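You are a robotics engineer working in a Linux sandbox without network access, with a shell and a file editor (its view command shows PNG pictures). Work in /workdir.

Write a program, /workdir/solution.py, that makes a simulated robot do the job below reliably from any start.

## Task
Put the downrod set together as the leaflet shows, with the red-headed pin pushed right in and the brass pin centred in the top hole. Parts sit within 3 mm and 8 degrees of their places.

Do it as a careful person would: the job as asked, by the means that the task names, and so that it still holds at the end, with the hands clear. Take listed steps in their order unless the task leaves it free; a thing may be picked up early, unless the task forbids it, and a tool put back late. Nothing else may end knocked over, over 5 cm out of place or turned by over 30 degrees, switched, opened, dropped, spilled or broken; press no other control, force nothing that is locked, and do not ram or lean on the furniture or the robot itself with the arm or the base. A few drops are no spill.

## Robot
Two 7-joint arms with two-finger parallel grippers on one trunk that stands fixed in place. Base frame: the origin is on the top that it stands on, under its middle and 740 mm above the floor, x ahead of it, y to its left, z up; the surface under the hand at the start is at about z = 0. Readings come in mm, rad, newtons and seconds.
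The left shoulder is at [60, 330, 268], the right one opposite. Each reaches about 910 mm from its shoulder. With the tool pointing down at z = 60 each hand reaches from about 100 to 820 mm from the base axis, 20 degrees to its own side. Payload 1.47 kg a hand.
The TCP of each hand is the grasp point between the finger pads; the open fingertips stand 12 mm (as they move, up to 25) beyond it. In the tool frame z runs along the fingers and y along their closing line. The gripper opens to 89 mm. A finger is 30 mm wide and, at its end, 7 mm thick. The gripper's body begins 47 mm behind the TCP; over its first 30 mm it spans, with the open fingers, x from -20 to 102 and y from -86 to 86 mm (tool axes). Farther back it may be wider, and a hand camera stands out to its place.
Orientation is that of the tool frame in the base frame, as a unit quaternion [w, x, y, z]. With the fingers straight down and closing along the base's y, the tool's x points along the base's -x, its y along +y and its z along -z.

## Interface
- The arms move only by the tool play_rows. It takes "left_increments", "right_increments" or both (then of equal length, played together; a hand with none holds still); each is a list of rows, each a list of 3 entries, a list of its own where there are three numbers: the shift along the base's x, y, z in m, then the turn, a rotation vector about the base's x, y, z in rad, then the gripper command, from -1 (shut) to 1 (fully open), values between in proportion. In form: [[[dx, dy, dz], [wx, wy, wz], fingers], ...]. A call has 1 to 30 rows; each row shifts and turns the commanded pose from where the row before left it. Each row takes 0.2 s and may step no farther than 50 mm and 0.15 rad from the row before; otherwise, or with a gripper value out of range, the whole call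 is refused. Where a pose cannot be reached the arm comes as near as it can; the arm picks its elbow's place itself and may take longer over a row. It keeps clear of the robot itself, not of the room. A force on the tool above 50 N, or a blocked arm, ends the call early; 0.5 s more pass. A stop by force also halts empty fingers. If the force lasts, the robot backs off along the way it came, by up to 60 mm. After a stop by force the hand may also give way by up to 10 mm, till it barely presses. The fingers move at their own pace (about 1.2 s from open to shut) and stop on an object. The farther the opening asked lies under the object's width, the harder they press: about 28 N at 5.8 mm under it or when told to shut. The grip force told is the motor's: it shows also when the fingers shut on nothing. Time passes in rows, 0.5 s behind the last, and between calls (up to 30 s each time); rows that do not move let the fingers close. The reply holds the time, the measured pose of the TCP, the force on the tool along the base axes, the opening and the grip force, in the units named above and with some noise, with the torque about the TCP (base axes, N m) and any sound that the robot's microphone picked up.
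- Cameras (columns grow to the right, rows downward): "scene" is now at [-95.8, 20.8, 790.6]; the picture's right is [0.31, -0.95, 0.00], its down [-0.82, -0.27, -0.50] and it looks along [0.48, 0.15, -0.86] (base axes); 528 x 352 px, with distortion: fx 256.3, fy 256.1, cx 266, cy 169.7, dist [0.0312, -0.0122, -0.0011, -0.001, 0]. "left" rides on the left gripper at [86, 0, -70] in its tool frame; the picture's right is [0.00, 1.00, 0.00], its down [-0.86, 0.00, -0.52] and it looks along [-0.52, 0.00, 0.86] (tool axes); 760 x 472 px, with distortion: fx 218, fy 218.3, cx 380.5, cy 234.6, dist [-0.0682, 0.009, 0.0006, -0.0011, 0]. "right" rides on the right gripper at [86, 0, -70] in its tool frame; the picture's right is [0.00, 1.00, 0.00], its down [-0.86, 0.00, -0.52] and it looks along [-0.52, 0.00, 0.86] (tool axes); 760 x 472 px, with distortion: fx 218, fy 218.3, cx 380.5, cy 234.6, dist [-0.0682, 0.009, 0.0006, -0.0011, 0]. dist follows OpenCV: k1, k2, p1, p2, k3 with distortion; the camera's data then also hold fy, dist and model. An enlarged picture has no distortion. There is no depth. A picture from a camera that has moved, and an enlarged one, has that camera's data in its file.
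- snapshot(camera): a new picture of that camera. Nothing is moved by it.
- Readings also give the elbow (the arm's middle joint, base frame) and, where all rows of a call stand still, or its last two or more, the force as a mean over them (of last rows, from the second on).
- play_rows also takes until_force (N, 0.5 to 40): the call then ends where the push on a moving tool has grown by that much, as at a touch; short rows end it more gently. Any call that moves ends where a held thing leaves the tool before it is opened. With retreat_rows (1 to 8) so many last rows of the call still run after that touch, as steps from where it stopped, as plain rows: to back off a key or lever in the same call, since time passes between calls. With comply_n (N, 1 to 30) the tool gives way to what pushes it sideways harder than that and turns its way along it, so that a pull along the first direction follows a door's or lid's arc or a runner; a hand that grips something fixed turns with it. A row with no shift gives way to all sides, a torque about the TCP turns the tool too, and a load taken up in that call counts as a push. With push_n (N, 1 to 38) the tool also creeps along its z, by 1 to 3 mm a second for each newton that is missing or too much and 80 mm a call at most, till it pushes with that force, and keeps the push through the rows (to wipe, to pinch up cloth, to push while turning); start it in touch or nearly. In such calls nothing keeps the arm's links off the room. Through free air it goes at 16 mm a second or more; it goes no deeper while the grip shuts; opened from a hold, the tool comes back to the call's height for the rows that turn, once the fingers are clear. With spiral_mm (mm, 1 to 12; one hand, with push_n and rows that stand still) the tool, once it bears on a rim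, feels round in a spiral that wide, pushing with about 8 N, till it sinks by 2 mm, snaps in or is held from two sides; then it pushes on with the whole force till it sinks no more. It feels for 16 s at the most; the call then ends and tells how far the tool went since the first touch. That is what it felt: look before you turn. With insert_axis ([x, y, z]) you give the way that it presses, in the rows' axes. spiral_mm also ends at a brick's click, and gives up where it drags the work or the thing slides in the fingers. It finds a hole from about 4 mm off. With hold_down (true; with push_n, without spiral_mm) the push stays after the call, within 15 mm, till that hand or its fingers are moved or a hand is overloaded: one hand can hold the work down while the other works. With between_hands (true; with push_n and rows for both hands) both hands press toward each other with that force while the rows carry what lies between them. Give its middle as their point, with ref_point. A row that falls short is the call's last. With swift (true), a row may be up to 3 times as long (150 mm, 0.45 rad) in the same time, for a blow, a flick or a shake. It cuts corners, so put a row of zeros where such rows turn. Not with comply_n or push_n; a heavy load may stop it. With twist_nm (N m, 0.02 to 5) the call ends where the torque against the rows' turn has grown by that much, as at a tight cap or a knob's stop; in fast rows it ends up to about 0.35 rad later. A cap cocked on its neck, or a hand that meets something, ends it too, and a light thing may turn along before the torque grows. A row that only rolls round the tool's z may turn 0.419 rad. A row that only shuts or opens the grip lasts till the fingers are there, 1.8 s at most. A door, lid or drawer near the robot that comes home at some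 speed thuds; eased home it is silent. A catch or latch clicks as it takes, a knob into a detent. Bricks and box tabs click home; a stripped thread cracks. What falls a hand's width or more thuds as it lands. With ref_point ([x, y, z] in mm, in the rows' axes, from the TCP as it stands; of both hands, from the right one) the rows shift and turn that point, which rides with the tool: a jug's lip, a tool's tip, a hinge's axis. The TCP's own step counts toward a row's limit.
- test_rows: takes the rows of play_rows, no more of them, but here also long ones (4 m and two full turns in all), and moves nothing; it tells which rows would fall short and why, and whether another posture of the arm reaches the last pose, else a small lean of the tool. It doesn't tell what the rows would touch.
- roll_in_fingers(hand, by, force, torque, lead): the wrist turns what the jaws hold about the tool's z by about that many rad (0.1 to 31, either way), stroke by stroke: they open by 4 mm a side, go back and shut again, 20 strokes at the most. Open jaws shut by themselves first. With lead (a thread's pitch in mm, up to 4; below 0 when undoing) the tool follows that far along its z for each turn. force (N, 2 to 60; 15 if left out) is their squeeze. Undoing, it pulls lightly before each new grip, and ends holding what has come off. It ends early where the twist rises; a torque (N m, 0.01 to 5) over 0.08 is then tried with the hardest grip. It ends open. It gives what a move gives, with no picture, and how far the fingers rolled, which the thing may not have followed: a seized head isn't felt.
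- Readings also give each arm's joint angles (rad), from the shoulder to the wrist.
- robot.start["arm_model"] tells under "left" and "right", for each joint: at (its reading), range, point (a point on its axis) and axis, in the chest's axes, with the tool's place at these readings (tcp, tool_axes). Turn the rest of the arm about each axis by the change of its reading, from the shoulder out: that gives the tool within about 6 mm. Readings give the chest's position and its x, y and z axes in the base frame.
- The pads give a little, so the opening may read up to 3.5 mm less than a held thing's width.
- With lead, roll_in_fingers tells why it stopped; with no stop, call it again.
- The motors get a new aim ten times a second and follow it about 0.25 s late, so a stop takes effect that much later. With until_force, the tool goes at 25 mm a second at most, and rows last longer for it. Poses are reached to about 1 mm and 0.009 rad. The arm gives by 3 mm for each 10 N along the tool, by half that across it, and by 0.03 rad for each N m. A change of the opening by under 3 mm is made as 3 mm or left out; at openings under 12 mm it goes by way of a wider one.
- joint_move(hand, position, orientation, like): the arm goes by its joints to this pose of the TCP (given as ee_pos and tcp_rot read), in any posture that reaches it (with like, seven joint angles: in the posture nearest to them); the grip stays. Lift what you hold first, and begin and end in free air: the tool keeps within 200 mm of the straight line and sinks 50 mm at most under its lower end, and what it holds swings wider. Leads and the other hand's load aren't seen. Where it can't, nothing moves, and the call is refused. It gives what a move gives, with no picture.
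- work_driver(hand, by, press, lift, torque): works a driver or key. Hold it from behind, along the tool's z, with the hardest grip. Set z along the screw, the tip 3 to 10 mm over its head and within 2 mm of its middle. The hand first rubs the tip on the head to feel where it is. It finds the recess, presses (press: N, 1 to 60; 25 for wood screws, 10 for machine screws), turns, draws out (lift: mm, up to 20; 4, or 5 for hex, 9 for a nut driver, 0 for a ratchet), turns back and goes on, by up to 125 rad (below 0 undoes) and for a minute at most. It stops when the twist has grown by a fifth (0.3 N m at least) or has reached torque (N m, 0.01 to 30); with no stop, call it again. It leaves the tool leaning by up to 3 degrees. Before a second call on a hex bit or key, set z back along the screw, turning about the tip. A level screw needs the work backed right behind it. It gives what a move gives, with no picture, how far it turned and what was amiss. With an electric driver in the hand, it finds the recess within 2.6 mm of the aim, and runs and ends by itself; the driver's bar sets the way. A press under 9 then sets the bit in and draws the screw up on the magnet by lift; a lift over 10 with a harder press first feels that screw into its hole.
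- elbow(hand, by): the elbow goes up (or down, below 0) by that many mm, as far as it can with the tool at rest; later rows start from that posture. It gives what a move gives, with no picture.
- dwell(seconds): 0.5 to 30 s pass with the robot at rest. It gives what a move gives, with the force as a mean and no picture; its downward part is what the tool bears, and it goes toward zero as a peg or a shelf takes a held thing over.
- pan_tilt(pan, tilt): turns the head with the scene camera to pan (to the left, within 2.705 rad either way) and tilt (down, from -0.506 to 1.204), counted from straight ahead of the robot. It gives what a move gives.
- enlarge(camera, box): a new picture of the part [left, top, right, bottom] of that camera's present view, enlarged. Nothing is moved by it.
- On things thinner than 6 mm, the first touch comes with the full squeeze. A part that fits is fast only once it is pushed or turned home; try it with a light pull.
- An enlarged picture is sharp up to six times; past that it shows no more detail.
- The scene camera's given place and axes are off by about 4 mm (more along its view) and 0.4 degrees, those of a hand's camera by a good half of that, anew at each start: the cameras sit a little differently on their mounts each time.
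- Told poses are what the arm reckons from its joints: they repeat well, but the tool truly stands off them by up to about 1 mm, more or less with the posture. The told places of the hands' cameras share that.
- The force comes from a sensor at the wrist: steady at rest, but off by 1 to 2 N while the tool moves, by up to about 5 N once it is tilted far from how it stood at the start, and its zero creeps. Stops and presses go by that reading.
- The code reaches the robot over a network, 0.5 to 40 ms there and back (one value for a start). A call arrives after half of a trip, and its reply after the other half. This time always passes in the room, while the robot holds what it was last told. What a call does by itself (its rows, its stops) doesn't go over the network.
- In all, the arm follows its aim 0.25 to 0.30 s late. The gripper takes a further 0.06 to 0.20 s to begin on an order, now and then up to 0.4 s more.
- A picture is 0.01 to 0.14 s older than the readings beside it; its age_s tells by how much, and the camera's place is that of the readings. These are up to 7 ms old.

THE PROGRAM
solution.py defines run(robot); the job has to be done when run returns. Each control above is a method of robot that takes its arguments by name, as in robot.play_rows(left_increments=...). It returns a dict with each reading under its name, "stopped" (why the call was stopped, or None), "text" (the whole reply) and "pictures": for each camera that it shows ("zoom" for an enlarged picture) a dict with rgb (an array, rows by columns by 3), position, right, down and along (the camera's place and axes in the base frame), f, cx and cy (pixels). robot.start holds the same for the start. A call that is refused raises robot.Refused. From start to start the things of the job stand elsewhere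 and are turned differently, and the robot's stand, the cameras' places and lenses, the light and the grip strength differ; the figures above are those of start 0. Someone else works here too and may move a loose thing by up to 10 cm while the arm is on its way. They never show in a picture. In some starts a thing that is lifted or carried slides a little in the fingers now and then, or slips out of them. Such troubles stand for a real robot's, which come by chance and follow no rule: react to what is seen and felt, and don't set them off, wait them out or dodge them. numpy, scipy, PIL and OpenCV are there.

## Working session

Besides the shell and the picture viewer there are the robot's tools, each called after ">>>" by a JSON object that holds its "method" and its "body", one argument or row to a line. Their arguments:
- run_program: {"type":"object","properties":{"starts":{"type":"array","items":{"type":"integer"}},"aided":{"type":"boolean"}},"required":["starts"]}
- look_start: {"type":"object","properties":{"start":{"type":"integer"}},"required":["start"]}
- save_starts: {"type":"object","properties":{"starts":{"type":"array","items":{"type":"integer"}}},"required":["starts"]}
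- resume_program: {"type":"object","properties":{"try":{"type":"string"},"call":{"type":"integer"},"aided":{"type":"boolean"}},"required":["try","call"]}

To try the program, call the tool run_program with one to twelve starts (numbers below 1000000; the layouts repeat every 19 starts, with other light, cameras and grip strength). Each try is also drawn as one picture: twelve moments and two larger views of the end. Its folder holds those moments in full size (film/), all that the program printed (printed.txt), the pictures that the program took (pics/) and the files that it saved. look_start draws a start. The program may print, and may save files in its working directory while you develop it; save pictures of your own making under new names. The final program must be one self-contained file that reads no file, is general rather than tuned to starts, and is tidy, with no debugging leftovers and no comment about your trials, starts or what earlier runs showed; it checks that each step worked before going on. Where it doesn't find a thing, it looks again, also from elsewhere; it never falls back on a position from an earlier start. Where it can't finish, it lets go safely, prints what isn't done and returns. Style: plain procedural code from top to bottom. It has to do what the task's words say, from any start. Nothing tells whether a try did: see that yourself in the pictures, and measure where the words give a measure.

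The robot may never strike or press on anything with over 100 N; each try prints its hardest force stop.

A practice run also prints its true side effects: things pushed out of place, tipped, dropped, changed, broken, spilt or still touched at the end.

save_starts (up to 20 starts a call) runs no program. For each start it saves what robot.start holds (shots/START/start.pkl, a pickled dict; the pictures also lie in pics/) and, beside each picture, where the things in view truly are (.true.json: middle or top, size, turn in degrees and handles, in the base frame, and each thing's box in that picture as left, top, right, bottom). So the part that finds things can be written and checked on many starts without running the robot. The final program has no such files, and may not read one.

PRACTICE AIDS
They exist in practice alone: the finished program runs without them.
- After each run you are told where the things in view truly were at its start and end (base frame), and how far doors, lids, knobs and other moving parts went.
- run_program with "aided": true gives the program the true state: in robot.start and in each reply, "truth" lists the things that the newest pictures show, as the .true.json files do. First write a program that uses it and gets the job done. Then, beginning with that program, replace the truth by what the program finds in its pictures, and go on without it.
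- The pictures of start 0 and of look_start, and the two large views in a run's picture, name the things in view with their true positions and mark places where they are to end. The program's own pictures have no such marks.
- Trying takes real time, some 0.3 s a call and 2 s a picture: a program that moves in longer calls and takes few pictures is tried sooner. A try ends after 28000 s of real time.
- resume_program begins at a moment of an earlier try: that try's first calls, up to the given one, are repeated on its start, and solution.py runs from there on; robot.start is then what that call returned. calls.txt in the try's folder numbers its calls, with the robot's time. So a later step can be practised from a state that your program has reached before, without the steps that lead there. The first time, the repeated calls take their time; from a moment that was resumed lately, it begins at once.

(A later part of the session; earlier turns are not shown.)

```bash
cd /workdir && cat src/c_vision.py
```

```text
# ---------------------------------------------------------------- outlines in pictures

def project(view, points):
    q = (points - view["eye"]) @ view["axes"]
    depth = np.maximum(q[..., 2], 1.0)
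    x, y = q[..., 0] / depth, q[..., 1] / depth
    r2 = np.minimum(x * x + y * y, 4.0)
    scale = view["f"] * (1 + view["dist"][0] * r2 + view["dist"][1] * r2 * r2)
    return np.stack([x * scale + view["cx"], y * scale + view["cy"]], -1)


def on_plane(view, pixels, z):
    """Where the rays through these pixels of an enlarged picture meet the level z."""
    ray = np.insert((pixels - [view["cx"], view["cy"]]) / view["f"], 2, 1.0, -1) @ view["axes"].T
    return view["eye"] + ray * (z - view["eye"][2]) / np.minimum(ray[..., 2:], -1e-3)


def in_picture(view, pixels, border=4):
    size = np.array(view["rgb"].shape[1::-1])
    return ((pixels >= border) & (pixels < size - border)).all(-1)


def sample(image, pixels):
    where = np.ascontiguousarray(pixels.reshape(-1, pixels.shape[-2], 2), np.float32)
    return cv2.remap(image, where, None, cv2.INTER_LINEAR).reshape(pixels.shape[:-1] + image.shape[2:])


def gradients(rgb, blur):
    image = cv2.GaussianBlur(np.sqrt(rgb.astype(np.float32) + 12), (0, 0), blur)
    gx, gy = cv2.Sobel(image, -1, 1, 0) * blur / 8, cv2.Sobel(image, -1, 0, 1) * blur / 8
    return np.dstack([(gx * gx).mean(2), (gx * gy).mean(2), (gy * gy).mean(2)])


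def edge_across(gradient, nx, ny):
    across = gradient[..., 0] * nx * nx + 2 * gradient[..., 1] * nx * ny + gradient[..., 2] * ny * ny
    return np.sqrt(np.maximum(3 * across - 2 * (gradient[..., 0] + gradient[..., 2]), 0))


def edges(view, blur, pixels, normals):
    """How strong an edge with the given normal is at each pixel."""
    if blur not in view:
        view[blur] = gradients(view["rgb"], blur)
    return edge_across(sample(view[blur], pixels), normals[..., 0], normals[..., 1])


def soft(strength):
    return strength / (strength + 0.15)


def behind(shape, points, eye, depth):
    """Which points (in the solid's own frame) the solid hides from the eye."""
    ray = points[:, None] + unit(eye - points)[:, None] * np.arange(0.6, depth, 0.6)[:, None]
    rows, columns = shape["section"].shape
    r = np.minimum(np.round(np.hypot(ray[..., 0], ray[..., 1]) * 5).astype(int), columns - 1)
    z = np.clip(np.round(ray[..., 2] * 5 + 3).astype(int), 0, rows - 1)
    return shape["section"][z, r].any(1)


def screened(view, points, name):
    """Which points of the named thing are hidden by the fingers, their load or the parts already fitted."""
    hidden = np.zeros(len(points), bool)
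    for screen, (origin, axes) in view["screens"].items():
        if screen != name:
            hidden |= behind(SHAPES[screen], (points - origin) @ axes, (view["eye"] - origin) @ axes, 150)
    tcp, axes = view["tool"]
    ray = (points - tcp) @ axes + ((view["eye"] - points) @ axes) * np.linspace(0, 0.95, 120)[:, None, None]
    back = fingertip(view["gap"]) + 1 - ray[..., 2]
    out = np.abs(ray[..., 1]) - view["gap"] / 2
    return hidden | ((np.abs(ray[..., 0]) < 17) & (back > 0) & (out > -0.6) & (out < 9 + 0.4 * back)).any(0)


def hole_rims(shape, eye):
    """Points and tangents of the drillings that face the eye."""
    points = np.vstack(shape["holes"])
    tangents = np.vstack([unit(np.roll(rim, -1, 0) - np.roll(rim, 1, 0)) for rim in shape["holes"]])
    facing = (unit(points[:, :2]) * unit(eye[:2] - points[:, :2])).sum(1) > 0.4
    facing |= np.hypot(points[:, 0], points[:, 1]) > 20
    return points[facing], tangents[facing]


def outline(shape, eye):
    """Points and tangents of the rims and silhouettes seen from the eye, in the solid's own frame."""
    if "wires" in shape:
        return shape["wires"]
    corners = shape["profile"]
    sides = np.roll(corners, -1, 0) - corners
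    normals = unit(sides[:, ::-1] * [1, -1])
    distance, azimuth = np.hypot(eye[0], eye[1]), bearing(eye)
    found = [hole_rims(shape, eye)] if shape["holes"] else []
    for (r, z), side, before, normal in zip(corners, sides, np.roll(normals, 1, 0), normals):
        if r > 0:
            t = np.linspace(0, 2 * np.pi, int(np.clip(4.2 * r, 24, 90)), endpoint=False)
            a, b = [n[0] * (distance * np.cos(t) - r) + n[1] * (eye[2] - z) > 0 for n in (before, normal)]
            t = azimuth + t[a | b if before @ normal < 0.8 else a != b]
            found.append((r * heading(t) + z * UP, heading(t + np.pi / 2)))
        graze = normal[0] * r - normal[1] * (eye[2] - z)
        if normal[0] > 0 and abs(graze) < normal[0] * distance:
            count = int(np.ceil(np.linalg.norm(side) / 1.5))
            line = [r, z] + side * (np.arange(count)[:, None] + 0.5) / count
            for t in azimuth + np.array([1, -1]) * np.arccos(graze / (normal[0] * distance)):
                plane = np.array([heading(t), UP])
                found.append((line @ plane, np.tile(unit(side) @ plane, (count, 1))))
    points, tangents = [np.vstack(part) for part in zip(*found)]
    seen = ~behind(shape, points, eye, np.hypot(2 * shape["radius"], shape["height"]))
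    return points[seen], tangents[seen]


def traced(name, view, pose, points, tangents):
    """The outline points that show in the picture, with their pixels and normals there."""
    placed = pose[0] + points @ pose[1].T
    pixels = project(view, placed)
    normals = unit(project(view, placed + 0.2 * tangents @ pose[1].T) - pixels)[:, ::-1] * [1, -1]
    shown = in_picture(view, pixels) & ~screened(view, placed, name)
    return points[shown], pixels[shown], normals[shown]


def match(name, view, pose, reach):
    """Slides the outline by up to reach mm to its best place and pairs its points with edges."""
    points, pixels, normals = traced(name, view, pose, *outline(SHAPES[name], (view["eye"] - pose[0]) @ pose[1]))
    if len(points) < 12:
        return dict(points=points, normals=normals, target=pixels, weight=np.zeros(len(points)), score=0.0)
    span = max(2.0, reach * view["f"] / np.linalg.norm(view["eye"] - pose[0] - pose[1] @ points.mean(0)))
    for blur in (4.0, 2.0, 1.0):
        if blur == 1 or span >= 5 * blur:
            shifts = block((-span, span), (-span, span), gap=blur if blur > 1 else 0.7)
            scores = soft(edges(view, blur, pixels + shifts[:, None], normals)).mean(1)
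            pixels, span = pixels + shifts[scores.argmax()], min(span, 2.5 * blur)
    steps = np.arange(-3, 3.01, 0.5)
    strength = edges(view, 1.0, pixels + steps[:, None, None] * normals, normals)
    peak = (strength[1:-1] >= strength[:-2]) & (strength[1:-1] > strength[2:])
    best = (peak * soft(strength[1:-1]) * np.exp(-steps[1:-1, None] ** 2 / 8)).argmax(0)
    low, top, high = [strength[best + k, np.arange(len(best))] for k in range(3)]
    offset = steps[best + 1] + 0.25 * np.clip((high - low) / np.maximum(2 * top - low - high, 1e-6), -1, 1)
    return dict(points=points, normals=normals, target=pixels + offset[:, None] * normals,
                weight=soft(top) * peak[best, np.arange(len(best))], score=scores.max())


def misfit(pairs, view, pose):
    error = project(view, pose[0] + pairs["points"] @ pose[1].T) - pairs["target"]
    return (error * pairs["normals"]).sum(1) * pairs["weight"]


def fit(name, views, pose, spread, reach, frame=LEVEL, pivot=0.0):
    """The pose that best explains the pictures, and its score from 0 to 1.

    spread tells how far the pose may be off along and about the axes of frame; it turns about
    the point of its own z given by pivot."""
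    spread = np.array(spread, float)
    x = np.zeros(np.count_nonzero(spread))

    def placed(x):
        change = np.zeros(6)
        change[spread > 0] = x * spread[spread > 0]
        axes = turn(frame @ change[3:]) @ pose[1]
        return pose[0] + frame @ change[:3] + (pose[1] - axes)[:, 2] * pivot, axes

    def errors(x):
        trial = placed(x)
        return np.hstack([0.5 * misfit(pairs, view, trial) for pairs, view in zip(found, views)] + [x])

    for slide in (reach, reach / 2, min(reach / 4, 0.5), 0):
        found = [match(name, view, placed(x), slide) for view in views]
        x = least_squares(errors, x, loss="soft_l1", f_scale=0.5, max_nfev=10).x
    return placed(x), np.mean([pairs["score"] for pairs in found])


def hole_evidence(name, view, pose):
    """Positive if the picture shows drillings where the part in this pose would have them."""
    eye = (view["eye"] - pose[0]) @ pose[1]
    points, tangents = hole_rims(SHAPES[name], eye)
    seen = ~behind(SHAPES[name], points, eye, 60)
    _, pixels, normals = traced(name, view, pose, points[seen], tangents[seen])
    return (soft(edges(view, 1.0, pixels, normals)) - 0.3).sum() if len(pixels) else 0.0


def spun(name, view, pose):
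    """The pose turned about its z so that its drillings lie on those seen, and how plain they are."""
    options = [(pose[0], pose[1] @ turn(UP * angle)) for angle in np.radians(np.arange(0, 180, 2))]
    scores = [hole_evidence(name, view, option) for option in options]
    return options[np.argmax(scores)], max(scores)


# ---------------------------------------------------------------- finding things on the table

MAP_CORNER, MAP_CELL = np.array([-20.0, -720.0]), 1.5


def leaflet_face(u, v):
    """Points of the leaflet's face, u to the left and v up from the middle of its lower edge."""
    return np.stack([v * np.cos(LEAFLET_SLOPE), u, v * np.sin(LEAFLET_SLOPE)], -1)


def find_leaflet(view):
    """The pose of the middle of the leaflet's lower edge (x into the board), and the likeness."""
    dark = np.array([[".+#".index(c) for c in row] for row in LEAFLET_PRINT], float)
    row, column = (np.indices(dark.shape).reshape(2, -1) + 0.5) / np.array(dark.shape)[:, None]
    face = leaflet_face(LEAFLET_WIDTH * (0.5 - column), LEAFLET_FACE * (1 - row))
    wanted = unit(dark.mean() - dark.ravel())
    grey = view["rgb"].mean(2).astype(np.float32)
    middle, span = np.array([500.0, 0.0, 0.0]), np.array([300.0, 560.0, 1.2])
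    for step, blur in ((16.0, 3.0), (4.0, 1.5)):
        image = cv2.GaussianBlur(grey, (0, 0), blur)
        places = middle[:2] + block((-span[0], span[0]), (-span[1], span[1]), gap=step)
        results = []
        for yaw in middle[2] + np.arange(-span[2], span[2] + 1e-6, step / 160):
            seen = sample(image, project(view, np.insert(places, 2, 0, 1)[:, None] + face @ turn(UP * yaw).T))
            seen -= seen.mean(1, keepdims=True)
            likeness = seen @ wanted / np.hypot(np.linalg.norm(seen, axis=1), 100)
            results.append((likeness.max(), *places[likeness.argmax()], yaw))
        score, *middle = max(results)
        span = np.array([24.0, 24.0, 0.15])
    return (flat(middle), turn(UP * middle[2])), score


def blot(mask, view, points, margin):
    """Clears from a picture's mask what the hull of these points covers."""
    hull = cv2.convexHull(np.clip(project(view, points), -2e4, 2e4).astype(np.int32))
    cv2.fillConvexPoly(mask, hull, 0)
    cv2.polylines(mask, [hull], True, 0, 2 * margin)


def hull_of(name, pose):
    return pose[0] + np.vstack([circle(r, z, 12) for r, z in SHAPES[name]["profile"]]) @ pose[1].T


def open_table(view):
    """A mask of the picture without the leaflet, the robot's feet and what is far away."""
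    height, width = view["rgb"].shape[:2]
    ground = on_plane(view, np.dstack(np.meshgrid(np.arange(width), np.arange(height))), 0)
    mask = ((np.abs(ground[..., 0] - 350) < 370) & (np.abs(ground[..., 1]) < 720)).astype(np.uint8)
    origin, axes = world["leaflet"]
    mask[((ground - origin) @ axes)[..., 0] > LEAFLET_DEPTH] = 0
    corners = leaflet_face(*block((-LEAFLET_WIDTH / 2, LEAFLET_WIDTH / 2), (0, LEAFLET_FACE), gap=60).T)
    blot(mask, view, origin + np.vstack([corners, corners * [1, 1, 0]]) @ axes.T, 6)
    for foot in (*SHOULDER.values(), np.zeros(3)):
        blot(mask, view, foot + circle(56, 0, 16), 1)
    for name, pose in view["screens"].items():
        blot(mask, view, hull_of(name, pose), 2)
    for side in (1, -1):
        pad = block((-17, 17), (0, 16), (-20, fingertip(view["gap"]) + 1), gap=50) + [0, view["gap"] / 2, 0]
        blot(mask, view, view["tool"][0] + (pad * [1, side, 1]) @ view["tool"][1].T, 2)
    return mask


def colours(view, mask):
    """Masks of the colours of the parts, judged against the bare table."""
    rgb = cv2.GaussianBlur(view["rgb"].astype(np.float32), (0, 0), 0.8) + 4
    pale = (mask > 0) & (rgb.min(2) > 0.65 * rgb.max(2)) & (rgb.mean(2) > 0.6 * np.percentile(rgb, 70))
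    table = np.median(rgb[pale], 0) if pale.sum() > 500 else np.median(rgb, (0, 1))
    r, g, b = np.moveaxis(rgb / table, 2, 0)
    light = (r + g + b) / 3
    found = dict(red=(r > 1.6 * g) & (r > 1.6 * b) & (r > 0.5),
                 gold=(g > 1.35 * b) & (r > 1.55 * b) & (r < 1.55 * g) & (r > 0.4),
                 blue=(b > 1.5 * r) & (b > 1.2 * g))
    plain = ~(found["red"] | found["gold"] | found["blue"])
    found.update(dark=plain & (light < 0.7) & (g < 1.3 * r), pale=plain & (light > 0.6))
    return {name: (where & (mask > 0)).astype(np.uint8) for name, where in found.items()}


def circle_mean(layers, view, radius, z):
    """For each place on the map, the mean of the layers round a level circle over that place.

    The layers show the picture as cast on the table; each point takes the one for its direction."""
    grow = view["eye"][2] / (view["eye"][2] - z)
    offsets = np.round(circle(radius * grow / MAP_CELL, 0, 32)).astype(int)
    total = sum(np.roll(layers[k // 2 % len(layers)], -offset[:2], (0, 1)) for k, offset in enumerate(offsets))
    under = (view["eye"][1::-1] - MAP_CORNER[::-1]) / MAP_CELL
    back = np.column_stack([grow * np.eye(2), (1 - grow) * under])
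    return cv2.warpAffine(total / 32, back, total.shape[::-1], flags=cv2.INTER_LINEAR | cv2.WARP_INVERSE_MAP)


def find_standing(view, mask, tints, names):
    """Candidates (score, name, pose) for the parts that stand on the table."""
    cells = MAP_CORNER + MAP_CELL * np.moveaxis(np.indices((500, 960)), 0, -1)
    pixels = project(view, np.insert(cells, 2, 0, -1))
    gradient = gradients(sample(view["rgb"], pixels), 1.0)
    valid = cv2.erode(sample(mask, pixels), np.ones((5, 5), np.uint8))
    rims = [valid * soft(edge_across(gradient, np.sin(a), np.cos(a))).astype(np.float32)
            for a in (np.arange(8) + 0.25) * np.pi / 8]
    candidates = []
    for name in names:
        sign = SIGNS[name]
        tint = [sample(tints[sign["colour"]], pixels).astype(np.float32)]
        likeness = (np.mean([circle_mean(rims, view, *rim) for rim in sign["rims"]], 0)
                    * np.mean([circle_mean(tint, view, *face) for face in sign["faces"]], 0) ** 2)
        for _ in range(3):
            cell = np.unravel_index(likeness.argmax(), likeness.shape)
            if likeness[cell] < 0.1:
                break
            pose, score = fit(name, [view], (flat(cells[cell]), LEVEL), [3, 3, 0, 0, 0, 0], 2)
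            candidates.append((np.sqrt(score * likeness[cell]), name, pose))
            cv2.circle(likeness, (int(cell[1]), int(cell[0])), 20, 0, -1)
    return candidates


def blobs(view, mask, z):
    """The mask's patches as points on the level z, the largest first."""
    count, labels, stats, _ = cv2.connectedComponentsWithStats(cv2.dilate(mask, np.ones((3, 3), np.uint8)))
    order = [k for k in 1 + np.argsort(-stats[1:, cv2.CC_STAT_AREA]) if stats[k, cv2.CC_STAT_AREA] > 20]
    return [on_plane(view, np.argwhere((labels == k) & (mask > 0))[:, ::-1], z) for k in order[:6]]


def lying(name, point, yaw):
    """The pose of a pin that lies with the middle of its coloured part at this point."""
    direction = unit(heading(yaw) + UP * (0.11 if name == "red" else 0))
    return point - direction * (43 if name == "red" else 21), axes_along(direction)


def find_pin(view, tint, name):
    """Candidates (score, name, pose) for a pin, from the patches of its colour."""
    candidates = []
    for patch in blobs(view, tint, 6.6 if name == "red" else 3.0):
        middle, size, angle = cv2.minAreaRect(patch[:, :2].astype(np.float32))
        if not (8 < max(size) < 32 if name == "red" else 15 < max(size) < 58 and min(size) < 18):
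            continue
        point = np.array([*middle, patch[0, 2]])
        yaws = np.arange(0, 360, 10) if name == "red" else angle + 90 * (size[1] > size[0]) + np.arange(-8, 9, 4)
        poses = [lying(name, point, yaw) for yaw in np.radians(yaws)]
        pose = max(poses, key=lambda pose: match(name, view, pose, 3)["score"])
        pose, score = fit(name, [view], pose, [3, 3, 0, 0, 0, 0.1], 3, pivot=SHAPES[name]["height"] / 2)
        candidates.append((score, name, pose))
    return candidates


def find_rest(view, blue):
    """The pose of the pin rest if all of it shows in the picture."""
    for patch in blobs(view, blue, REST_BLOCKS[0][4]):
        middle, size, angle = cv2.minAreaRect(patch[:, :2].astype(np.float32))
        if 82 < max(size) < 105 and 56 < min(size) < 78:
            yaw = np.radians(angle + 90 * (size[1] > size[0]))
            return max((fit("rest", [view], (flat(middle), turn(UP * (yaw + half))), [3, 3, 0, 0, 0, 0.05], 6)
                        for half in (0, np.pi)), key=lambda result: result[1])[0]
    return None


def middle_of(name, pose):
    return pose[0] + pose[1][:, 2] * SHAPES[name]["height"] / 2
```

```bash
cd /workdir && cat src/d_robot.py
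```

```text
# ---------------------------------------------------------------- the robot and what it knows

SIDE = dict(left=1, right=-1)
SHOULDER = dict(left=np.array([60.0, 330.0, 0.0]), right=np.array([60.0, -330.0, 0.0]))
CAMERA_AT = np.array([85.7, 0.0, -70.4])
CAMERA_AXES = turn([0, -0.5434, 0]) @ turn(UP * np.pi / 2)

now = {}        # the newest readings
aim = {}        # hand -> the pose it was last told
jaws = {}       # hand -> the opening it was last told
cameras = {}    # hand -> its camera's lens and the corrections to its place
held = {}       # hand -> (name, pose in the tool frame) of what it holds
parked = set()  # the hands that are out of the way
parts = {}      # name -> pose of each part that has been found and is not held
fitted = []     # the parts that are in their place
measured = set()  # the loose parts whose pose comes from a close look
world = {}      # where the leaflet, the rod's holder and the pin rest are
way_out = {}    # hand -> the pose to back off to if what it is doing goes wrong


def fingertip(gap):
    """How far the fingertips stand beyond the TCP at this opening."""
    return np.interp(gap, [20, 45, 67, 89], [25.3, 23.3, 19.3, 12.0])


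def tool_axes(yaw, pitch=0.0, roll=0.0):
    """Fingers down, the camera on the side given by yaw; pitch lowers the camera's side."""
    return turn(UP * yaw) @ turn([0, pitch, 0]) @ turn([roll, 0, 0]) @ np.diag([1.0, -1.0, -1.0])


def yaw_of(axes):
    return bearing(np.cross(UP, axes[:, 1]) + axes[:, 0])


def pose_of(hand):
    w, x, y, z = now[hand + "_tcp_rot"]
    return np.array(now[hand + "_ee_pos"], float), Rotation.from_quat([x, y, z, w]).as_matrix()


def other(hand):
    return "left" if hand == "right" else "right"


# ---------------------------------------------------------------- keeping clear

def crust(*spans, gap):
    """Points on the faces of a box."""
    points = block(*spans, gap=gap)
    return points[((points == points.min(0)) | (points == points.max(0))).any(1)]


def hand_points(gap, load=None):
    """Points on the hand, its camera, its wrist and its load, in the tool frame."""
    tip, half = fingertip(gap), gap / 2
    finger = np.vstack([crust((-16, 16), (half, half + 7), (tip - 11, tip), gap=6),
                        crust((-16, 16), (half, half + 13), (tip - 30, tip - 11), gap=9),
                        crust((-15, 15), (half, half + 24), (tip - 50, tip - 30), gap=12),
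                        crust((-15, 15), (half, 52 + 0.38 * gap), (-90, tip - 52), gap=14)])
    points = [finger, finger * [1, -1, 1],
              crust((-24, 24), (-54, 54), (-80, -47), gap=12), crust((-33, 33), (-54, 54), (-150, -95), gap=16),
              crust((-58, -30), (-17, 17), (-118, -80), gap=14), crust((72, 110), (-22, 22), (-97, -65), gap=12),
              crust((37, 80), (-18, 18), (-122, -92), gap=15)]
    points += [circle(50, z, 12) for z in (-160, -200, -240, -280)]
    return np.vstack(points + ([hull_of(*load)] if load else []))


def obstacles_but(*without):
    """What stands on the table, as upright rounded boxes: x, y, yaw, half length and width, rounding, top."""
    rows = [(0, 0, 0, 0, 0, 42, 800)]
    for x, y, _ in SHOULDER.values():
        rows += [(x, y, 0, 0, 0, 66, 16), (x, y, 0, 0, 0, 52, 330)]
    for name, pose in parts.items():
        if name not in without:
            rows += boxes_of(name, pose)
    if "holder" in world:
        rows += [(*world["holder"][:2], 0, 0, 0, 18, 26), (*world["holder"][:2], 0, 0, 0, 38, 5)]
    if "rest" in world:
        origin, axes = world["rest"]
        rows += [(*(origin + axes @ [x, y, 0])[:2], bearing(axes[:, 0]), length, width, 0, top)
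                 for x, y, length, width, top in REST_BLOCKS]
    return np.array(rows, float)


def boxes_of(name, pose):
    radius, z = SHAPES[name]["profile"].T
    axis, middle = pose[1][:, 2], middle_of(name, pose)
    if abs(axis[2]) < 0.9:
        return [(*middle[:2], bearing(axis), z.max() / 2, radius.max(), 0, hull_of(name, pose)[:, 2].max())]
    z = pose[0][2] + axis[2] * z
    shoulder = z[radius > 0.8 * radius.max()].max()
    neck = radius[z >= min(shoulder + 1, z.max())].max()
    return [(*middle[:2], 0, 0, 0, radius.max(), shoulder), (*middle[:2], 0, 0, 0, neck, z.max())]


def box_gaps(points, obstacles):
    x, y, yaw, length, width, rounding, top = obstacles.T
    dx, dy = points[:, :1] - x, points[:, 1:2] - y
    u = np.abs(dx * np.cos(yaw) + dy * np.sin(yaw)) - length
    v = np.abs(dy * np.cos(yaw) - dx * np.sin(yaw)) - width
    out = np.hypot(np.maximum(u, 0), np.maximum(v, 0)) + np.minimum(np.maximum(u, v), 0) - rounding
    over = points[:, 2:] - top
    return np.hypot(np.maximum(out, 0), np.maximum(over, 0)) + np.minimum(np.maximum(out, over), 0)


def leaflet_gap(points):
    """How far the points are from the leaflet and from the wall that stands close behind it."""
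    deep, along, high = ((points - world["leaflet"][0]) @ world["leaflet"][1]).T
    board = np.maximum.reduce([high * np.cos(LEAFLET_SLOPE) - deep * np.sin(LEAFLET_SLOPE), -deep,
                               np.abs(along) - LEAFLET_WIDTH / 2, high - LEAFLET_FACE * np.sin(LEAFLET_SLOPE)])
    return np.minimum(board - 12, 0.75 * LEAFLET_DEPTH - deep)


def clearance(poses, points, obstacles):
    """The least room, up to 30 mm, that these points of the tool frame have in any of the poses."""
    least = 30.0
    for origin, axes in poses:
        placed = origin + points @ axes.T
        low, high = placed.min(0), placed.max(0)
        aside = np.maximum(low[:2] - obstacles[:, :2], obstacles[:, :2] - high[:2]).max(1)
        near = obstacles[(aside < obstacles[:, 3:6].sum(1) + 30) & (obstacles[:, 6] > low[2] - 30)]
        least = min(least, leaflet_gap(placed).min(), box_gaps(placed, near).min(initial=30),
                    low[2] if low[2] < -0.5 else 30)
    return least


def strain(hand, pose):
    """A cost for how awkward a pose is for the arm; infinite where it is hopeless."""
    wrist = pose[0] - 247 * pose[1][:, 2]
    stretch = apart(wrist, SHOULDER[hand])
    twist = abs(wrap(yaw_of(pose[1]) - bearing(pose[0] - SHOULDER[hand])))
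    if twist > 2.6 or not 165 < stretch < 730:
        return np.inf
    return 0.25 * max(240 - stretch, 0) + 0.03 * max(stretch - 450, 0) + 0.8 * twist + 8 * max(twist - 2, 0)


# ---------------------------------------------------------------- moving

def straight(start, goal, step=40.0):
    spin = turn_between(start[1], goal[1])
    count = int(np.ceil(max(np.linalg.norm(goal[0] - start[0]) / step, np.linalg.norm(spin) / 0.13, 1e-3)))
    return [(start[0] + s * (goal[0] - start[0]), turn(s * spin) @ start[1]) for s in np.arange(1, count + 1) / count]


def swing(hand, start, goal):
    """A path round the shoulder that never turns the camera towards it, where the wrist's range ends."""
    ends, leans = [], []
    for origin, axes in (start, goal):
        azimuth = bearing(origin - SHOULDER[hand])
        ends.append([apart(origin, SHOULDER[hand]), azimuth, origin[2], azimuth + wrap(yaw_of(axes) - azimuth)])
        leans.append(turn(-UP * yaw_of(axes)) @ axes)
    change, spin = np.subtract(ends[1], ends[0]), turn_between(*leans)
    length = np.linalg.norm(change[:3] * [1, max(ends[0][0], ends[1][0]), 1])
    count = int(np.ceil(max(length / 40, np.hypot(change[3], np.linalg.norm(spin)) / 0.13, 1e-3)))
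    path = []
    for s in np.arange(1, count + 1) / count:
        radius, azimuth, z, yaw = ends[0] + s * change
        path.append((SHOULDER[hand] + radius * heading(azimuth) + z * UP, turn(UP * yaw) @ turn(s * spin) @ leans[0]))
    return path


def route(hand, goal):
    """The lowest clear way up, across and down to the goal, or None."""
    start = aim[hand]
    points, obstacles = hand_points(jaws[hand], held.get(hand)), obstacles_but()
    wanted = min(18, *[clearance([end], points, obstacles) - 0.5 for end in (start, goal)])
    if np.linalg.norm(goal[0] - start[0]) < 120 and np.linalg.norm(turn_between(start[1], goal[1])) < 0.3:
        if clearance(straight(start, goal, 10), points, obstacles) >= max(wanted, 1):
            return straight(start, goal)
    lowest = 68 - min((points @ axes[2]).min() for axes in (start[1], goal[1]))
    for height in np.arange(max(lowest, min(start[0][2], goal[0][2])), 420, 30):
        above = [(flat(origin) + UP * max(height, origin[2]), axes) for origin, axes in (start, goal)]
        away = [shifted(end, unit(flat(end[0] - SHOULDER[hand])) * max(210 - apart(end[0], SHOULDER[hand]), 0))
                for end in above]
        path = (straight(start, above[0]) + straight(above[0], away[0]) + swing(hand, *away)
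                + straight(away[1], above[1]) + straight(above[1], goal))
        between = [((a[0] + b[0]) / 2, a[1]) for a, b in zip(path, path[1:])]
        if clearance(path + between, points, obstacles) >= min(wanted, max(wanted - 4, 1)):
            return path
    return None


def rows_for(hand, path):
    command = float(np.clip(jaws[hand] / 44.5 - 1, -1, 1))
    return [[((b[0] - a[0]) / 1000).tolist(), turn_between(a[1], b[1]).tolist(), command]
            for a, b in zip([aim[hand]] + path, path)]


def reachable(robot, hand, path):
    picked = [path[k] for k in np.unique(np.linspace(len(path) - 1, 0, min(len(path), 30)).round().astype(int))]
    try:
        reply = robot.test_rows(**{hand + "_increments": rows_for(hand, picked)})
    except robot.Refused:
        return False
    return not reply.get(hand + " hand would fall short")


def play(robot, hand, path, **options):
    """Follows the path and comes to rest. False if a touch that was asked for ended it."""
    parked.discard(hand)
    rows = rows_for(hand, path + path[-1:] * 2)
    for first in range(0, len(rows), 30):
        now.update(robot.play_rows(**{hand + "_increments": rows[first:first + 30]}, **options))
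        if now["stopped"]:
            aim[hand] = pose_of(hand)
            if "as was asked" in now["stopped"]:
                return False
            raise Setback(now["stopped"])
    origin, axes = pose_of(hand)
    off, askew = origin - path[-1][0], turn_between(path[-1][1], axes)
    if np.linalg.norm(off) > 4 or np.linalg.norm(askew) > 0.04:
        aim[hand] = origin, axes
        raise Setback(f"the {hand} arm fell short of its pose")
    aim[hand] = path[-1][0] + 0.3 * off, turn(0.3 * askew) @ path[-1][1]
    return True


def move(robot, hand, goal, step=40.0):
    play(robot, hand, straight(aim[hand], goal, step))


def feel(robot, hand, goal, force=5.0, step=5.0):
    """Moves gently to the goal. False if something was touched on the way."""
    return play(robot, hand, straight(aim[hand], goal, step), until_force=force)


def grip(robot, hand, gap):
    jaws[hand] = gap
    play(robot, hand, [aim[hand]] * 2)
    return now[hand + "_grip_width"]


def go(robot, hand, goal, then=()):
    """Travels to the goal if the way is clear and the poses after it can be reached as well."""
    if strain(hand, goal) == np.inf:
        return False
    park(robot, other(hand))
    if clearance([goal], hand_points(jaws[hand], held.get(hand)), obstacles_but()) < 2:
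        return False
    path = route(hand, goal)
    return bool(path) and reachable(robot, hand, path + list(then)) and play(robot, hand, path)


def park(robot, hand):
    """Takes the hand as far to its own side as the wall allows, the elbow up."""
    if hand in parked:
        return
    if hand not in held:
        jaws[hand] = 20.0
    points, obstacles = hand_points(jaws[hand], held.get(hand)), obstacles_but()
    for azimuth, radius in ((55, 300), (35, 280), (15, 250), (0, 220), (-15, 215), (-30, 215), (-45, 215)):
        azimuth = SIDE[hand] * np.radians(azimuth)
        goal = SHOULDER[hand] + radius * heading(azimuth) + 340 * UP, tool_axes(azimuth + SIDE[hand] * 2.0)
        path = clearance([goal], points, obstacles) > 5 and route(hand, goal)
        if path:
            play(robot, hand, path)
            break
    if abs(now[hand + "_joint angles"][2]) > 0.5:
        now.update(robot.elbow(hand=hand, by=300))
    parked.add(hand)


# ---------------------------------------------------------------- looking

def plain_view(picture):
    axes = np.column_stack([picture[key] for key in ("right", "down", "along")])
    return dict(rgb=picture["rgb"], f=picture["f"], cx=picture["cx"], cy=picture["cy"],
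                dist=picture.get("dist", (0, 0)), eye=np.array(picture["position"], float),
                axes=Rotation.from_matrix(axes).as_matrix())


def mounted(view, mount):
    """The view with its camera placed on the tool by the mount's corrections."""
    view["eye"], view["axes"] = compose(view["tool"], (CAMERA_AT + mount[:3], turn(mount[3:]) @ CAMERA_AXES))
    return view


def hand_view(hand, picture):
    view, camera = plain_view(picture), cameras[hand]
    axes = turn(camera["tilt"]) @ view["axes"] @ CAMERA_AXES.T
    view.update(tool=(view["eye"] + camera["shift"] - axes @ CAMERA_AT, axes), gap=now[hand + "_grip_width"],
                screens={name: parts[name] for name in fitted})
    if hand in held:
        view["screens"][held[hand][0]] = compose(view["tool"], held[hand][1])
    return mounted(view, camera["mount"])


def zoom(robot, hand, point, radius):
    """An enlarged picture of what lies within radius of the point."""
    lens = mounted(dict(cameras[hand]["lens"], tool=pose_of(hand)), cameras[hand]["mount"])
    size = np.array(lens["rgb"].shape[1::-1], float)
    middle = project(lens, point)
    extent = np.abs(project(lens, point + circle(radius, 0, 8) @ lens["axes"].T) - middle).max(0)
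    half = size * np.clip((extent / size).max(), 1 / 12, 0.499)
    middle = np.clip(middle, half, size - half)
    return robot.enlarge(camera=hand, box=[*(middle - half).tolist(), *(middle + half).tolist()])["pictures"]["zoom"]


def look(robot, hand, point, radius):
    return hand_view(hand, zoom(robot, hand, point, radius))


def calibrate(robot, hand):
    """Finds how the hand's camera sits on the tool, from views of the coupling on all sides."""
    spot, camera = parts["coupling"][0], cameras[hand]
    pictures, tools = [], []
    for twist, height in ((1.5, 260), (1.5, 80), (0, 150), (-1.5, 80), (-1.5, 260)):
        axes = tool_axes(bearing(spot - SHOULDER[hand]) + twist)
        if any(go(robot, hand, (flat(spot) + UP * (height + more), axes)) for more in (0, 40, 90)):
            pictures.append(zoom(robot, hand, spot + 18 * UP, 52))
            tools.append(pose_of(hand))
    if len(pictures) < 4:
        raise Setback(f"the {hand} hand cannot get round the coupling")
    camera["tilt"] += np.mean([turn_between(hand_view(hand, p)["tool"][1], t[1]) for p, t in zip(pictures, tools)], 0)
    camera["shift"] += np.mean([t[0] - hand_view(hand, p)["tool"][0] for p, t in zip(pictures, tools)], 0)
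    views = [hand_view(hand, picture) for picture in pictures]
    spread = np.array([3, 3, 3, 0.008, 0.008, 0.008, 8, 8, 0.5, 0.1])
    start = np.array([0, 0, 0, 0, 0, 0, spot[0], spot[1], 0, bearing(parts["coupling"][1][:, 0])])
    x = np.concatenate([camera["mount"], start[6:]])

    def coupling(x):
        return x[6:9], turn(UP * x[9])

    def errors(x):
        return np.hstack([0.2 * misfit(pairs, mounted(view, x[:6]), coupling(x)) for pairs, view in zip(found, views)]
                         + [(x - start) / spread])

    for reach in (14, 4, 1, 0):
        found = [match("coupling", mounted(view, x[:6]), coupling(x), reach) for view in views]
        x = least_squares(errors, x, loss="soft_l1", x_scale=spread, max_nfev=20).x
    scores = [match("coupling", mounted(view, x[:6]), coupling(x), 0)["score"] for view in views]
    if min(scores) < 0.3:
        raise Setback("the coupling was not where it was expected")
    camera.update(mount=x[:6], known=True)
    options = [(x[6:9], turn(UP * (x[9] + k * np.pi / 2))) for k in (0, 1)]
    parts["coupling"] = max(options, key=lambda pose: sum(hole_evidence("coupling", view, pose) for view in views))
```

```bash
cd /workdir && cat src/e_handling.py
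```

```text
def scan(robot, hand):
    """Notes where the loose things in a wide picture are."""
    view = hand_view(hand, robot.enlarge(camera=hand, box=[180, 25, 580, 273])["pictures"]["zoom"])
    mask = open_table(view)
    tints = colours(view, mask)
    loose = [name for name in TITLES if name not in view["screens"]]
    seen = {}

    def accept(candidates):
        for score, name, pose in sorted(candidates, key=lambda found: -found[0] / USUAL_SCORE[found[1]]):
            taken = any(apart(middle_of(name, pose), place[0]) < SHAPES[rival]["radius"] + SHAPES[name]["radius"] - 12
                        for rival, place in seen.items() if rival not in PINS)
            if score > 0.78 * USUAL_SCORE[name] and name not in seen and not taken:
                seen[name] = pose

    accept(find_standing(view, mask, tints, [name for name in loose if name in SIGNS]))
    for name, pose in seen.items():
        blot(tints["red"], view, hull_of(name, pose), 2)
        blot(tints["gold"], view, hull_of(name, pose), 2)
    accept([found for name, tint in zip(PINS, ("red", "gold")) if name in loose
            for found in find_pin(view, tints[tint], name)])
    for name, pose in seen.items():
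        if name not in measured or apart(middle_of(name, pose), middle_of(name, parts[name])) > 14:
            parts[name] = pose
            measured.discard(name)
    if "rod" in parts and "holder" not in world:
        world["holder"] = parts["rod"][0]
    rest = find_rest(view, tints["blue"])
    if rest and (cameras[hand]["known"] or "rest" not in world):
        world["rest"] = rest


def hands_for(point):
    """The hands that may work at the point, the likelier first; one that holds something has to go on."""
    return list(held) or sorted(SIDE, key=lambda hand: apart(point, SHOULDER[hand]) + 150 * (hand in parked))


def search(robot, names, first=()):
    """Looks over the table from one place after another until the named things are found."""
    places = [(*place[:2], 300, 0) for place in first] + [(350, y, 380, 0) for y in (0, 280, -280)]
    places += [(x, y, 260, twist) for twist in (0, 1.5) for x in (250, 430) for y in (-120, 120, -400, 400)]
    for x, y, z, twist in places:
        if all(name in parts or name in world for name in names):
            return
        place = np.array([x, y, z], float)
        for hand, back, more in itertools.product(hands_for(place), (0, 70), (0, 1.0, -1.0)):
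            outward = unit(flat(place - SHOULDER[hand]))
            push = max(230 - apart(place, SHOULDER[hand]), -back)
            if go(robot, hand, (place + push * outward, tool_axes(twist + more))):
                scan(robot, hand)
                break
    missing = [TITLES[name] for name in names if name in TITLES and name not in parts]
    if missing:
        raise Setback("cannot find the " + ", the ".join(missing))


def forget(name):
    parts.pop(name, None)
    measured.discard(name)


# ---------------------------------------------------------------- picking up and putting down

def standing_grasps(name):
    origin, axes = parts[name]
    width, tips = GRIPS[name]
    yaws = np.radians(np.arange(0, 360, 15))
    if name == "rod":
        yaws = bearing(axes[:, 0]) + np.radians([0, 15, -15, 30, -30, 180, 165, 195, 150, 210])
    for yaw, pitch in itertools.product(yaws, (0, 0.2, 0.35, 0.5, -0.3)):
        tool = tool_axes(yaw, pitch)
        edge = 0 if name in ("cup", "rod") else 8 * np.sign(pitch)
        contact = origin + UP * (tips + (16 - abs(edge)) * abs(np.sin(pitch)))
        for side in (CUP_WALL, -CUP_WALL) if name == "cup" else (0,):
            yield dict(pose=(contact - tool @ [edge, side, fingertip(width)], tool), width=width, gap=width + 19,
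                       cost=(60 if name in ("cup", "rod") else 25) * abs(pitch), direct=True)


def pin_grasps(name):
    """A direct grasp holds one end only, with the rest of the pin standing out under the camera."""
    origin, axes = parts[name]
    if name == "red":
        holds = [(44, 10, -1, True), (44, -10, 1, False), (7, 10, 1, False), (7, -10, -1, False), (18, 0, 1, False)]
    else:
        holds = [(37.5, 11.5, -1, True), (4.5, 11.5, 1, True), (37.5, -11, 1, False), (4.5, -11, -1, False),
                 (21, 0, 1, False), (21, 0, -1, False)]
    leans = [(0, 0), (0, 0.2), (0, -0.2), (0.3, 0), (-0.3, 0), (0.3, 0.15), (0.3, -0.15)]
    for (along, edge, toward, direct), (pitch, roll) in itertools.product(holds, leans):
        width = 13 if name == "red" and along > RED_SHAFT else 6
        slope = -np.arcsin(toward * axes[2, 2]) + (0.11 * toward if name == "red" else 0)
        tool = tool_axes(bearing(toward * axes[:, 2]), slope + pitch, roll)
        contact = origin + along * axes[:, 2]
        floor = REST_BLOCKS[0][4] if contact[2] > width / 2 + 2.5 and near_rest(contact) else 0
        corners = block((-16 - edge, 16 - edge), (-width / 2 - 13, width / 2 + 13), (0, 0), gap=99)
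        depth = min(5, contact[2] - floor - 0.7 + (corners @ tool[2]).min())
        direct = direct and pitch <= 0
        yield dict(pose=(contact - tool @ [edge, 0, fingertip(width) - depth], tool), width=width, gap=width + 12,
                   cost=np.inf if depth < 1.1 else 30 * np.hypot(pitch, roll) + 35 * (not direct), direct=direct)


def near_rest(point):
    return "rest" in world and apart(point, world["rest"][0]) < 75


def grasps(name):
    """The ways to take hold of a part, each with its pose, the pose above it, its room and its cost."""
    options, obstacles, clouds = list((pin_grasps if name in PINS else standing_grasps)(name)), obstacles_but(name), {}
    top = hull_of(name, parts[name])[:, 2].max()
    for grasp in options:
        pose, gap, width = grasp["pose"], grasp["gap"], grasp["width"]
        grasp["above"] = shifted(pose, UP * max(top + 55 - pose[0][2], 45))
        grasp["room"] = -np.inf
        if grasp["cost"] < np.inf and min(strain(hand, pose) for hand in SIDE) < np.inf:
            if gap not in clouds:
                shut = hand_points(width)
                clouds[gap] = np.vstack([hand_points(gap), shut[shut[:, 2] > 0]])
            grasp["room"] = clearance([shifted(pose, UP * z) for z in (0, 12, 30, 60)], clouds[gap], obstacles)
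        grasp["cost"] += 0.8 * max(16 - grasp["room"], 0) + 60 * (grasp["room"] < 0.5)
    return options


def approach(robot, name):
    """Takes a hand high over the best grasp that it can reach; returns the hand and the grasp's number."""
    options, failed = grasps(name), []
    ranked = sorted((grasp["cost"] + strain(hand, grasp["pose"]) + 4 * (hand in parked), hand, number)
                    for number, grasp in enumerate(options) for hand in SIDE)
    for cost, hand, number in ranked:
        grasp = options[number]
        if cost == np.inf or len(failed) > 60:
            break
        if any(hand == h and apart(pose[0], grasp["pose"][0]) < 10
               and np.linalg.norm(turn_between(pose[1], grasp["pose"][1]) * [3, 3, 1]) < 0.4 for h, pose in failed):
            continue
        jaws[hand] = grasp["gap"]
        aside = [shifted(grasp["above"], 100 * UP + side * flat(grasp["pose"][1][:, 1])) for side in (60, -60)]
        points, obstacles = hand_points(jaws[hand]), obstacles_but()
        high = min(aside, key=lambda pose: strain(hand, pose) - clearance([pose], points, obstacles))
        if go(robot, hand, high, then=[grasp["above"], grasp["pose"]]):
            return hand, number
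        failed.append((hand, grasp["pose"]))
    raise Setback(f"no hand can reach the {TITLES[name]}")


def sighting(robot, hand, name, margin):
    pose, shape = parts[name], SHAPES[name]
    if name == "rod":
        return look(robot, hand, pose[0] + 128 * pose[1][:, 2], 22 + margin)
    return look(robot, hand, middle_of(name, pose), max(shape["radius"], shape["height"] / 2) + margin)


def measure(name, views):
    """Refines a loose part's pose from close views; False if it is not there."""
    pose, height = parts[name], SHAPES[name]["height"]
    if name in PINS:
        pose, score = fit(name, views, pose, [6, 6, 6, 0.15, 0.15, 0], 12, frame=pose[1], pivot=height / 2)
    else:
        pose, score = fit(name, views[-1:], (flat(pose[0]), pose[1]), [8, 8, 0.5, 0, 0, 0], 12)
        if SHAPES[name]["holes"]:
            pose, _ = spun(name, views[-1], pose)
            pose, score = fit(name, views[-1:], pose, [2, 2, 0.5, 0, 0, 0.05], 1)
    parts[name] = pose
    measured.add(name)
    return min(score, match(name, views[-1], pose, 0)["score"]) > 0.62 * USUAL_SCORE[name]


def pick(robot, name):
    """Takes hold of a loose part and lifts it. Returns the hand and whether the grasp is a direct one."""
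    last = []
    for _ in range(8):
        search(robot, [name], last)
        last = [middle_of(name, parts[name])]
        hand, number = approach(robot, name)
        planned = grasps(name)[number]
        scan(robot, hand)
        if apart(middle_of(name, parts[name]), last[0]) > 20:
            continue
        views = [sighting(robot, hand, name, 18)] if name in PINS else []
        if not go(robot, hand, planned["above"]):
            continue
        if not measure(name, views + [sighting(robot, hand, name, 15)]):
            forget(name)
            continue
        options = grasps(name)
        grasp = options[number]
        if np.linalg.norm(turn_between(grasp["pose"][1], planned["pose"][1])) > 0.3:
            continue
        if grasp["cost"] > planned["cost"] + 10 and grasp["cost"] > min(option["cost"] for option in options) + 10:
            continue
        if grasp["room"] < 0.5:
            make_room(robot, name, grasp["pose"][0])
            continue
        take(robot, hand, name, grasp)
        return hand, grasp["direct"]
    raise Setback(f"could not get to the {TITLES[name]}")


def take(robot, hand, name, grasp):
    move(robot, hand, grasp["above"])
    way_out[hand] = grasp["above"]
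    pose = parts[name]
    measured.discard(name)
    if not feel(robot, hand, grasp["pose"], force=6) and aim[hand][0][2] > grasp["pose"][0][2] + 1.5:
        raise Setback(f"the fingers touched something above the {TITLES[name]}")
    width = grip(robot, hand, 0.0)
    if not -3.5 < width - grasp["width"] < 3 or width < 1.5:
        grip(robot, hand, grasp["gap"])
        raise Setback(f"the fingers closed to {width:.0f} mm, not on the {TITLES[name]}")
    origin, axes = relative(pose_of(hand), pose)
    if name == "brass" and axes[0, 2] > 0:
        origin, axes = origin + SHAPES[name]["height"] * axes[:, 2], axes @ turn([np.pi, 0, 0])
    if name in PINS:
        axes = align(axes[:, 2], unit(axes[:, 2] * [1, 0, 1])) @ axes
    if name != "cup":
        origin = origin * [1, 0, 1]
    held[hand] = name, (origin, axes)
    forget(name)
    move(robot, hand, shifted(aim[hand], UP * 45), step=15)
    del way_out[hand]
    require_load(hand)


def require_load(hand):
    if now[hand + "_grip_width"] < 1.5:
        raise Setback(f"the {TITLES[held[hand][0]]} has left the fingers")


def measure_load(robot, hand, view=None):
    """Measures how the held part sits in the fingers now."""
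    require_load(hand)
    name, seat = held[hand]
    shape = SHAPES[name]
    if view is None:
        middle = middle_of(name, compose(pose_of(hand), seat))
        view = look(robot, hand, middle, max(shape["radius"], shape["height"] / 2) + 14)
    spread = dict(red=[1.5, 0.3, 1, 0, 0.04, 0.01], brass=[1.5, 0.3, 1, 0, 0.04, 0.01],
                  cup=[3, 3, 3, 0.05, 0.06, 0], rod=[2, 0.5, 3, 0.005, 0.04, 0.04]).get(name, [3, 0.7, 3, 0.01, 0.06, 0])
    pivot = (np.array([0, 0, 20]) - seat[0]) @ seat[1][:, 2]
    pose, score = fit(name, [view], compose(view["tool"], seat), spread, 8, frame=view["tool"][1], pivot=pivot)
    if score < 0.6 * USUAL_SCORE[name]:
        raise Setback(f"the {TITLES[name]} does not sit in the fingers as it should")
    held[hand] = name, relative(view["tool"], pose)


def tool_for(hand, axes, origin, direction):
    """The tool's pose, turned as little as may be from axes, that puts the load's origin and z there."""
    seat = held[hand][1]
    axes = align(axes @ seat[1][:, 2], direction) @ axes
    return origin - axes @ seat[0], axes


def let_go(robot, hand, by=12.0):
    name, seat = held[hand]
    parts[name] = compose(pose_of(hand), seat)
    del held[hand]
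    grip(robot, hand, now[hand + "_grip_width"] + by)


def spot_costs(name, spots):
    """How badly each spot suits a part that both hands are to work at."""
    obstacles = obstacles_but(name)
    free = np.minimum((box_gaps(spots, obstacles) + np.where(obstacles[:, 6] < 30, 25, 0)).min(1),
                      leaflet_gap(spots) - 15)
    known = [pose[0] for pose in parts.values()] + list(SHOULDER.values()) + [world["leaflet"][0]]
    hull = cv2.convexHull(np.array(known, np.float32)[:, :2])
    outside = np.array([-cv2.pointPolygonTest(hull, (x, y), True) for x, y, _ in spots])
    reach = np.array([np.linalg.norm(spots - shoulder, axis=1) for shoulder in SHOULDER.values()])
    return (-np.minimum(free, 135) + 2 * np.maximum(outside + 10, 0) + np.maximum(240 - reach.min(0), 0)
            + 0.6 * np.maximum(reach.max(0) - 560, 0) + 0.5 * np.maximum(220 - np.linalg.norm(spots, axis=1), 0))


def free_spots(name, near):
    spots = block((140, 470), (-300, 300), (0, 0), gap=10)
    return spots[np.argsort(spot_costs(name, spots) + 0.04 * np.linalg.norm(spots - flat(near), axis=1))]


def put_down(robot, hand):
    """Sets the held part on a free spot: a coupling with its cross hole, a pin with its length, along x."""
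    name, seat = held[hand]
    pose = compose(aim[hand], seat)
    spots = free_spots(name, pose[0])
    along = bearing(pose[1][:, 2 if name in PINS else 0])
    turns = [np.pi - along] if name == "red" else [-along, np.pi - along]
    if name not in ("coupling",) + PINS:
        turns = np.arange(8) * np.pi / 4
    for spot, slack in itertools.product(spots[[0, 10, 40]], (0, 0.3, -0.3, 0.6, -0.6, 1.5, -1.5)):
        rests = [lying(name, spot + UP * SHAPES[name]["radius"], along + angle + slack) if name in PINS
                 else (spot, LEVEL) for angle in turns]
        targets = [(turn(UP * (angle + slack)) @ aim[hand][1], rest[0], rest[1][:, 2])
                   for angle, rest in zip(turns, rests)]
        target = min(targets, key=lambda target: strain(hand, tool_for(hand, *target)))
        goal = tool_for(hand, *target)
        if go(robot, hand, shifted(goal, 40 * UP), then=[goal]):
            break
    else:
        raise Setback(f"there is no place to put the {TITLES[name]}")
    measure_load(robot, hand)
    goal = tool_for(hand, *target)
    way_out[hand] = shifted(goal, 40 * UP)
    move(robot, hand, shifted(goal, 12 * UP))
    lowest = goal[0][2] + (hand_points(now[hand + "_grip_width"] + 10) @ goal[1][2]).min()
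    feel(robot, hand, shifted(goal, UP * max(0.3, 0.5 - lowest)), force=4, step=2)
    require_load(hand)
    let_go(robot, hand, 10)
    del way_out[hand]
    move(robot, hand, shifted(aim[hand], UP * 60))


def make_room(robot, name, point):
    """Moves the loose part that is nearest to the point, other than the named one, to a free spot."""
    loose = [rival for rival in parts if rival not in fitted + [name, "rod"]]
    if not loose or world.get("clearing"):
        raise Setback(f"there is no room for the fingers at the {TITLES[name]}")
    rival = min(loose, key=lambda rival: apart(point, middle_of(rival, parts[rival])) - SHAPES[rival]["radius"])
    world["clearing"] = True
    try:
        put_down(robot, pick(robot, rival)[0])
    finally:
        world["clearing"] = False


def fetch(robot, name):
    """Gets the part into a hand, held so that it can be fitted; returns that hand."""
    for hand, (load, _) in list(held.items()):
        if load == name:
            return hand
        put_down(robot, hand)
    for _ in range(3):
        hand, direct = pick(robot, name)
        if direct:
            return hand
        put_down(robot, hand)
    raise Setback(f"could not get the right hold of the {TITLES[name]}")
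```

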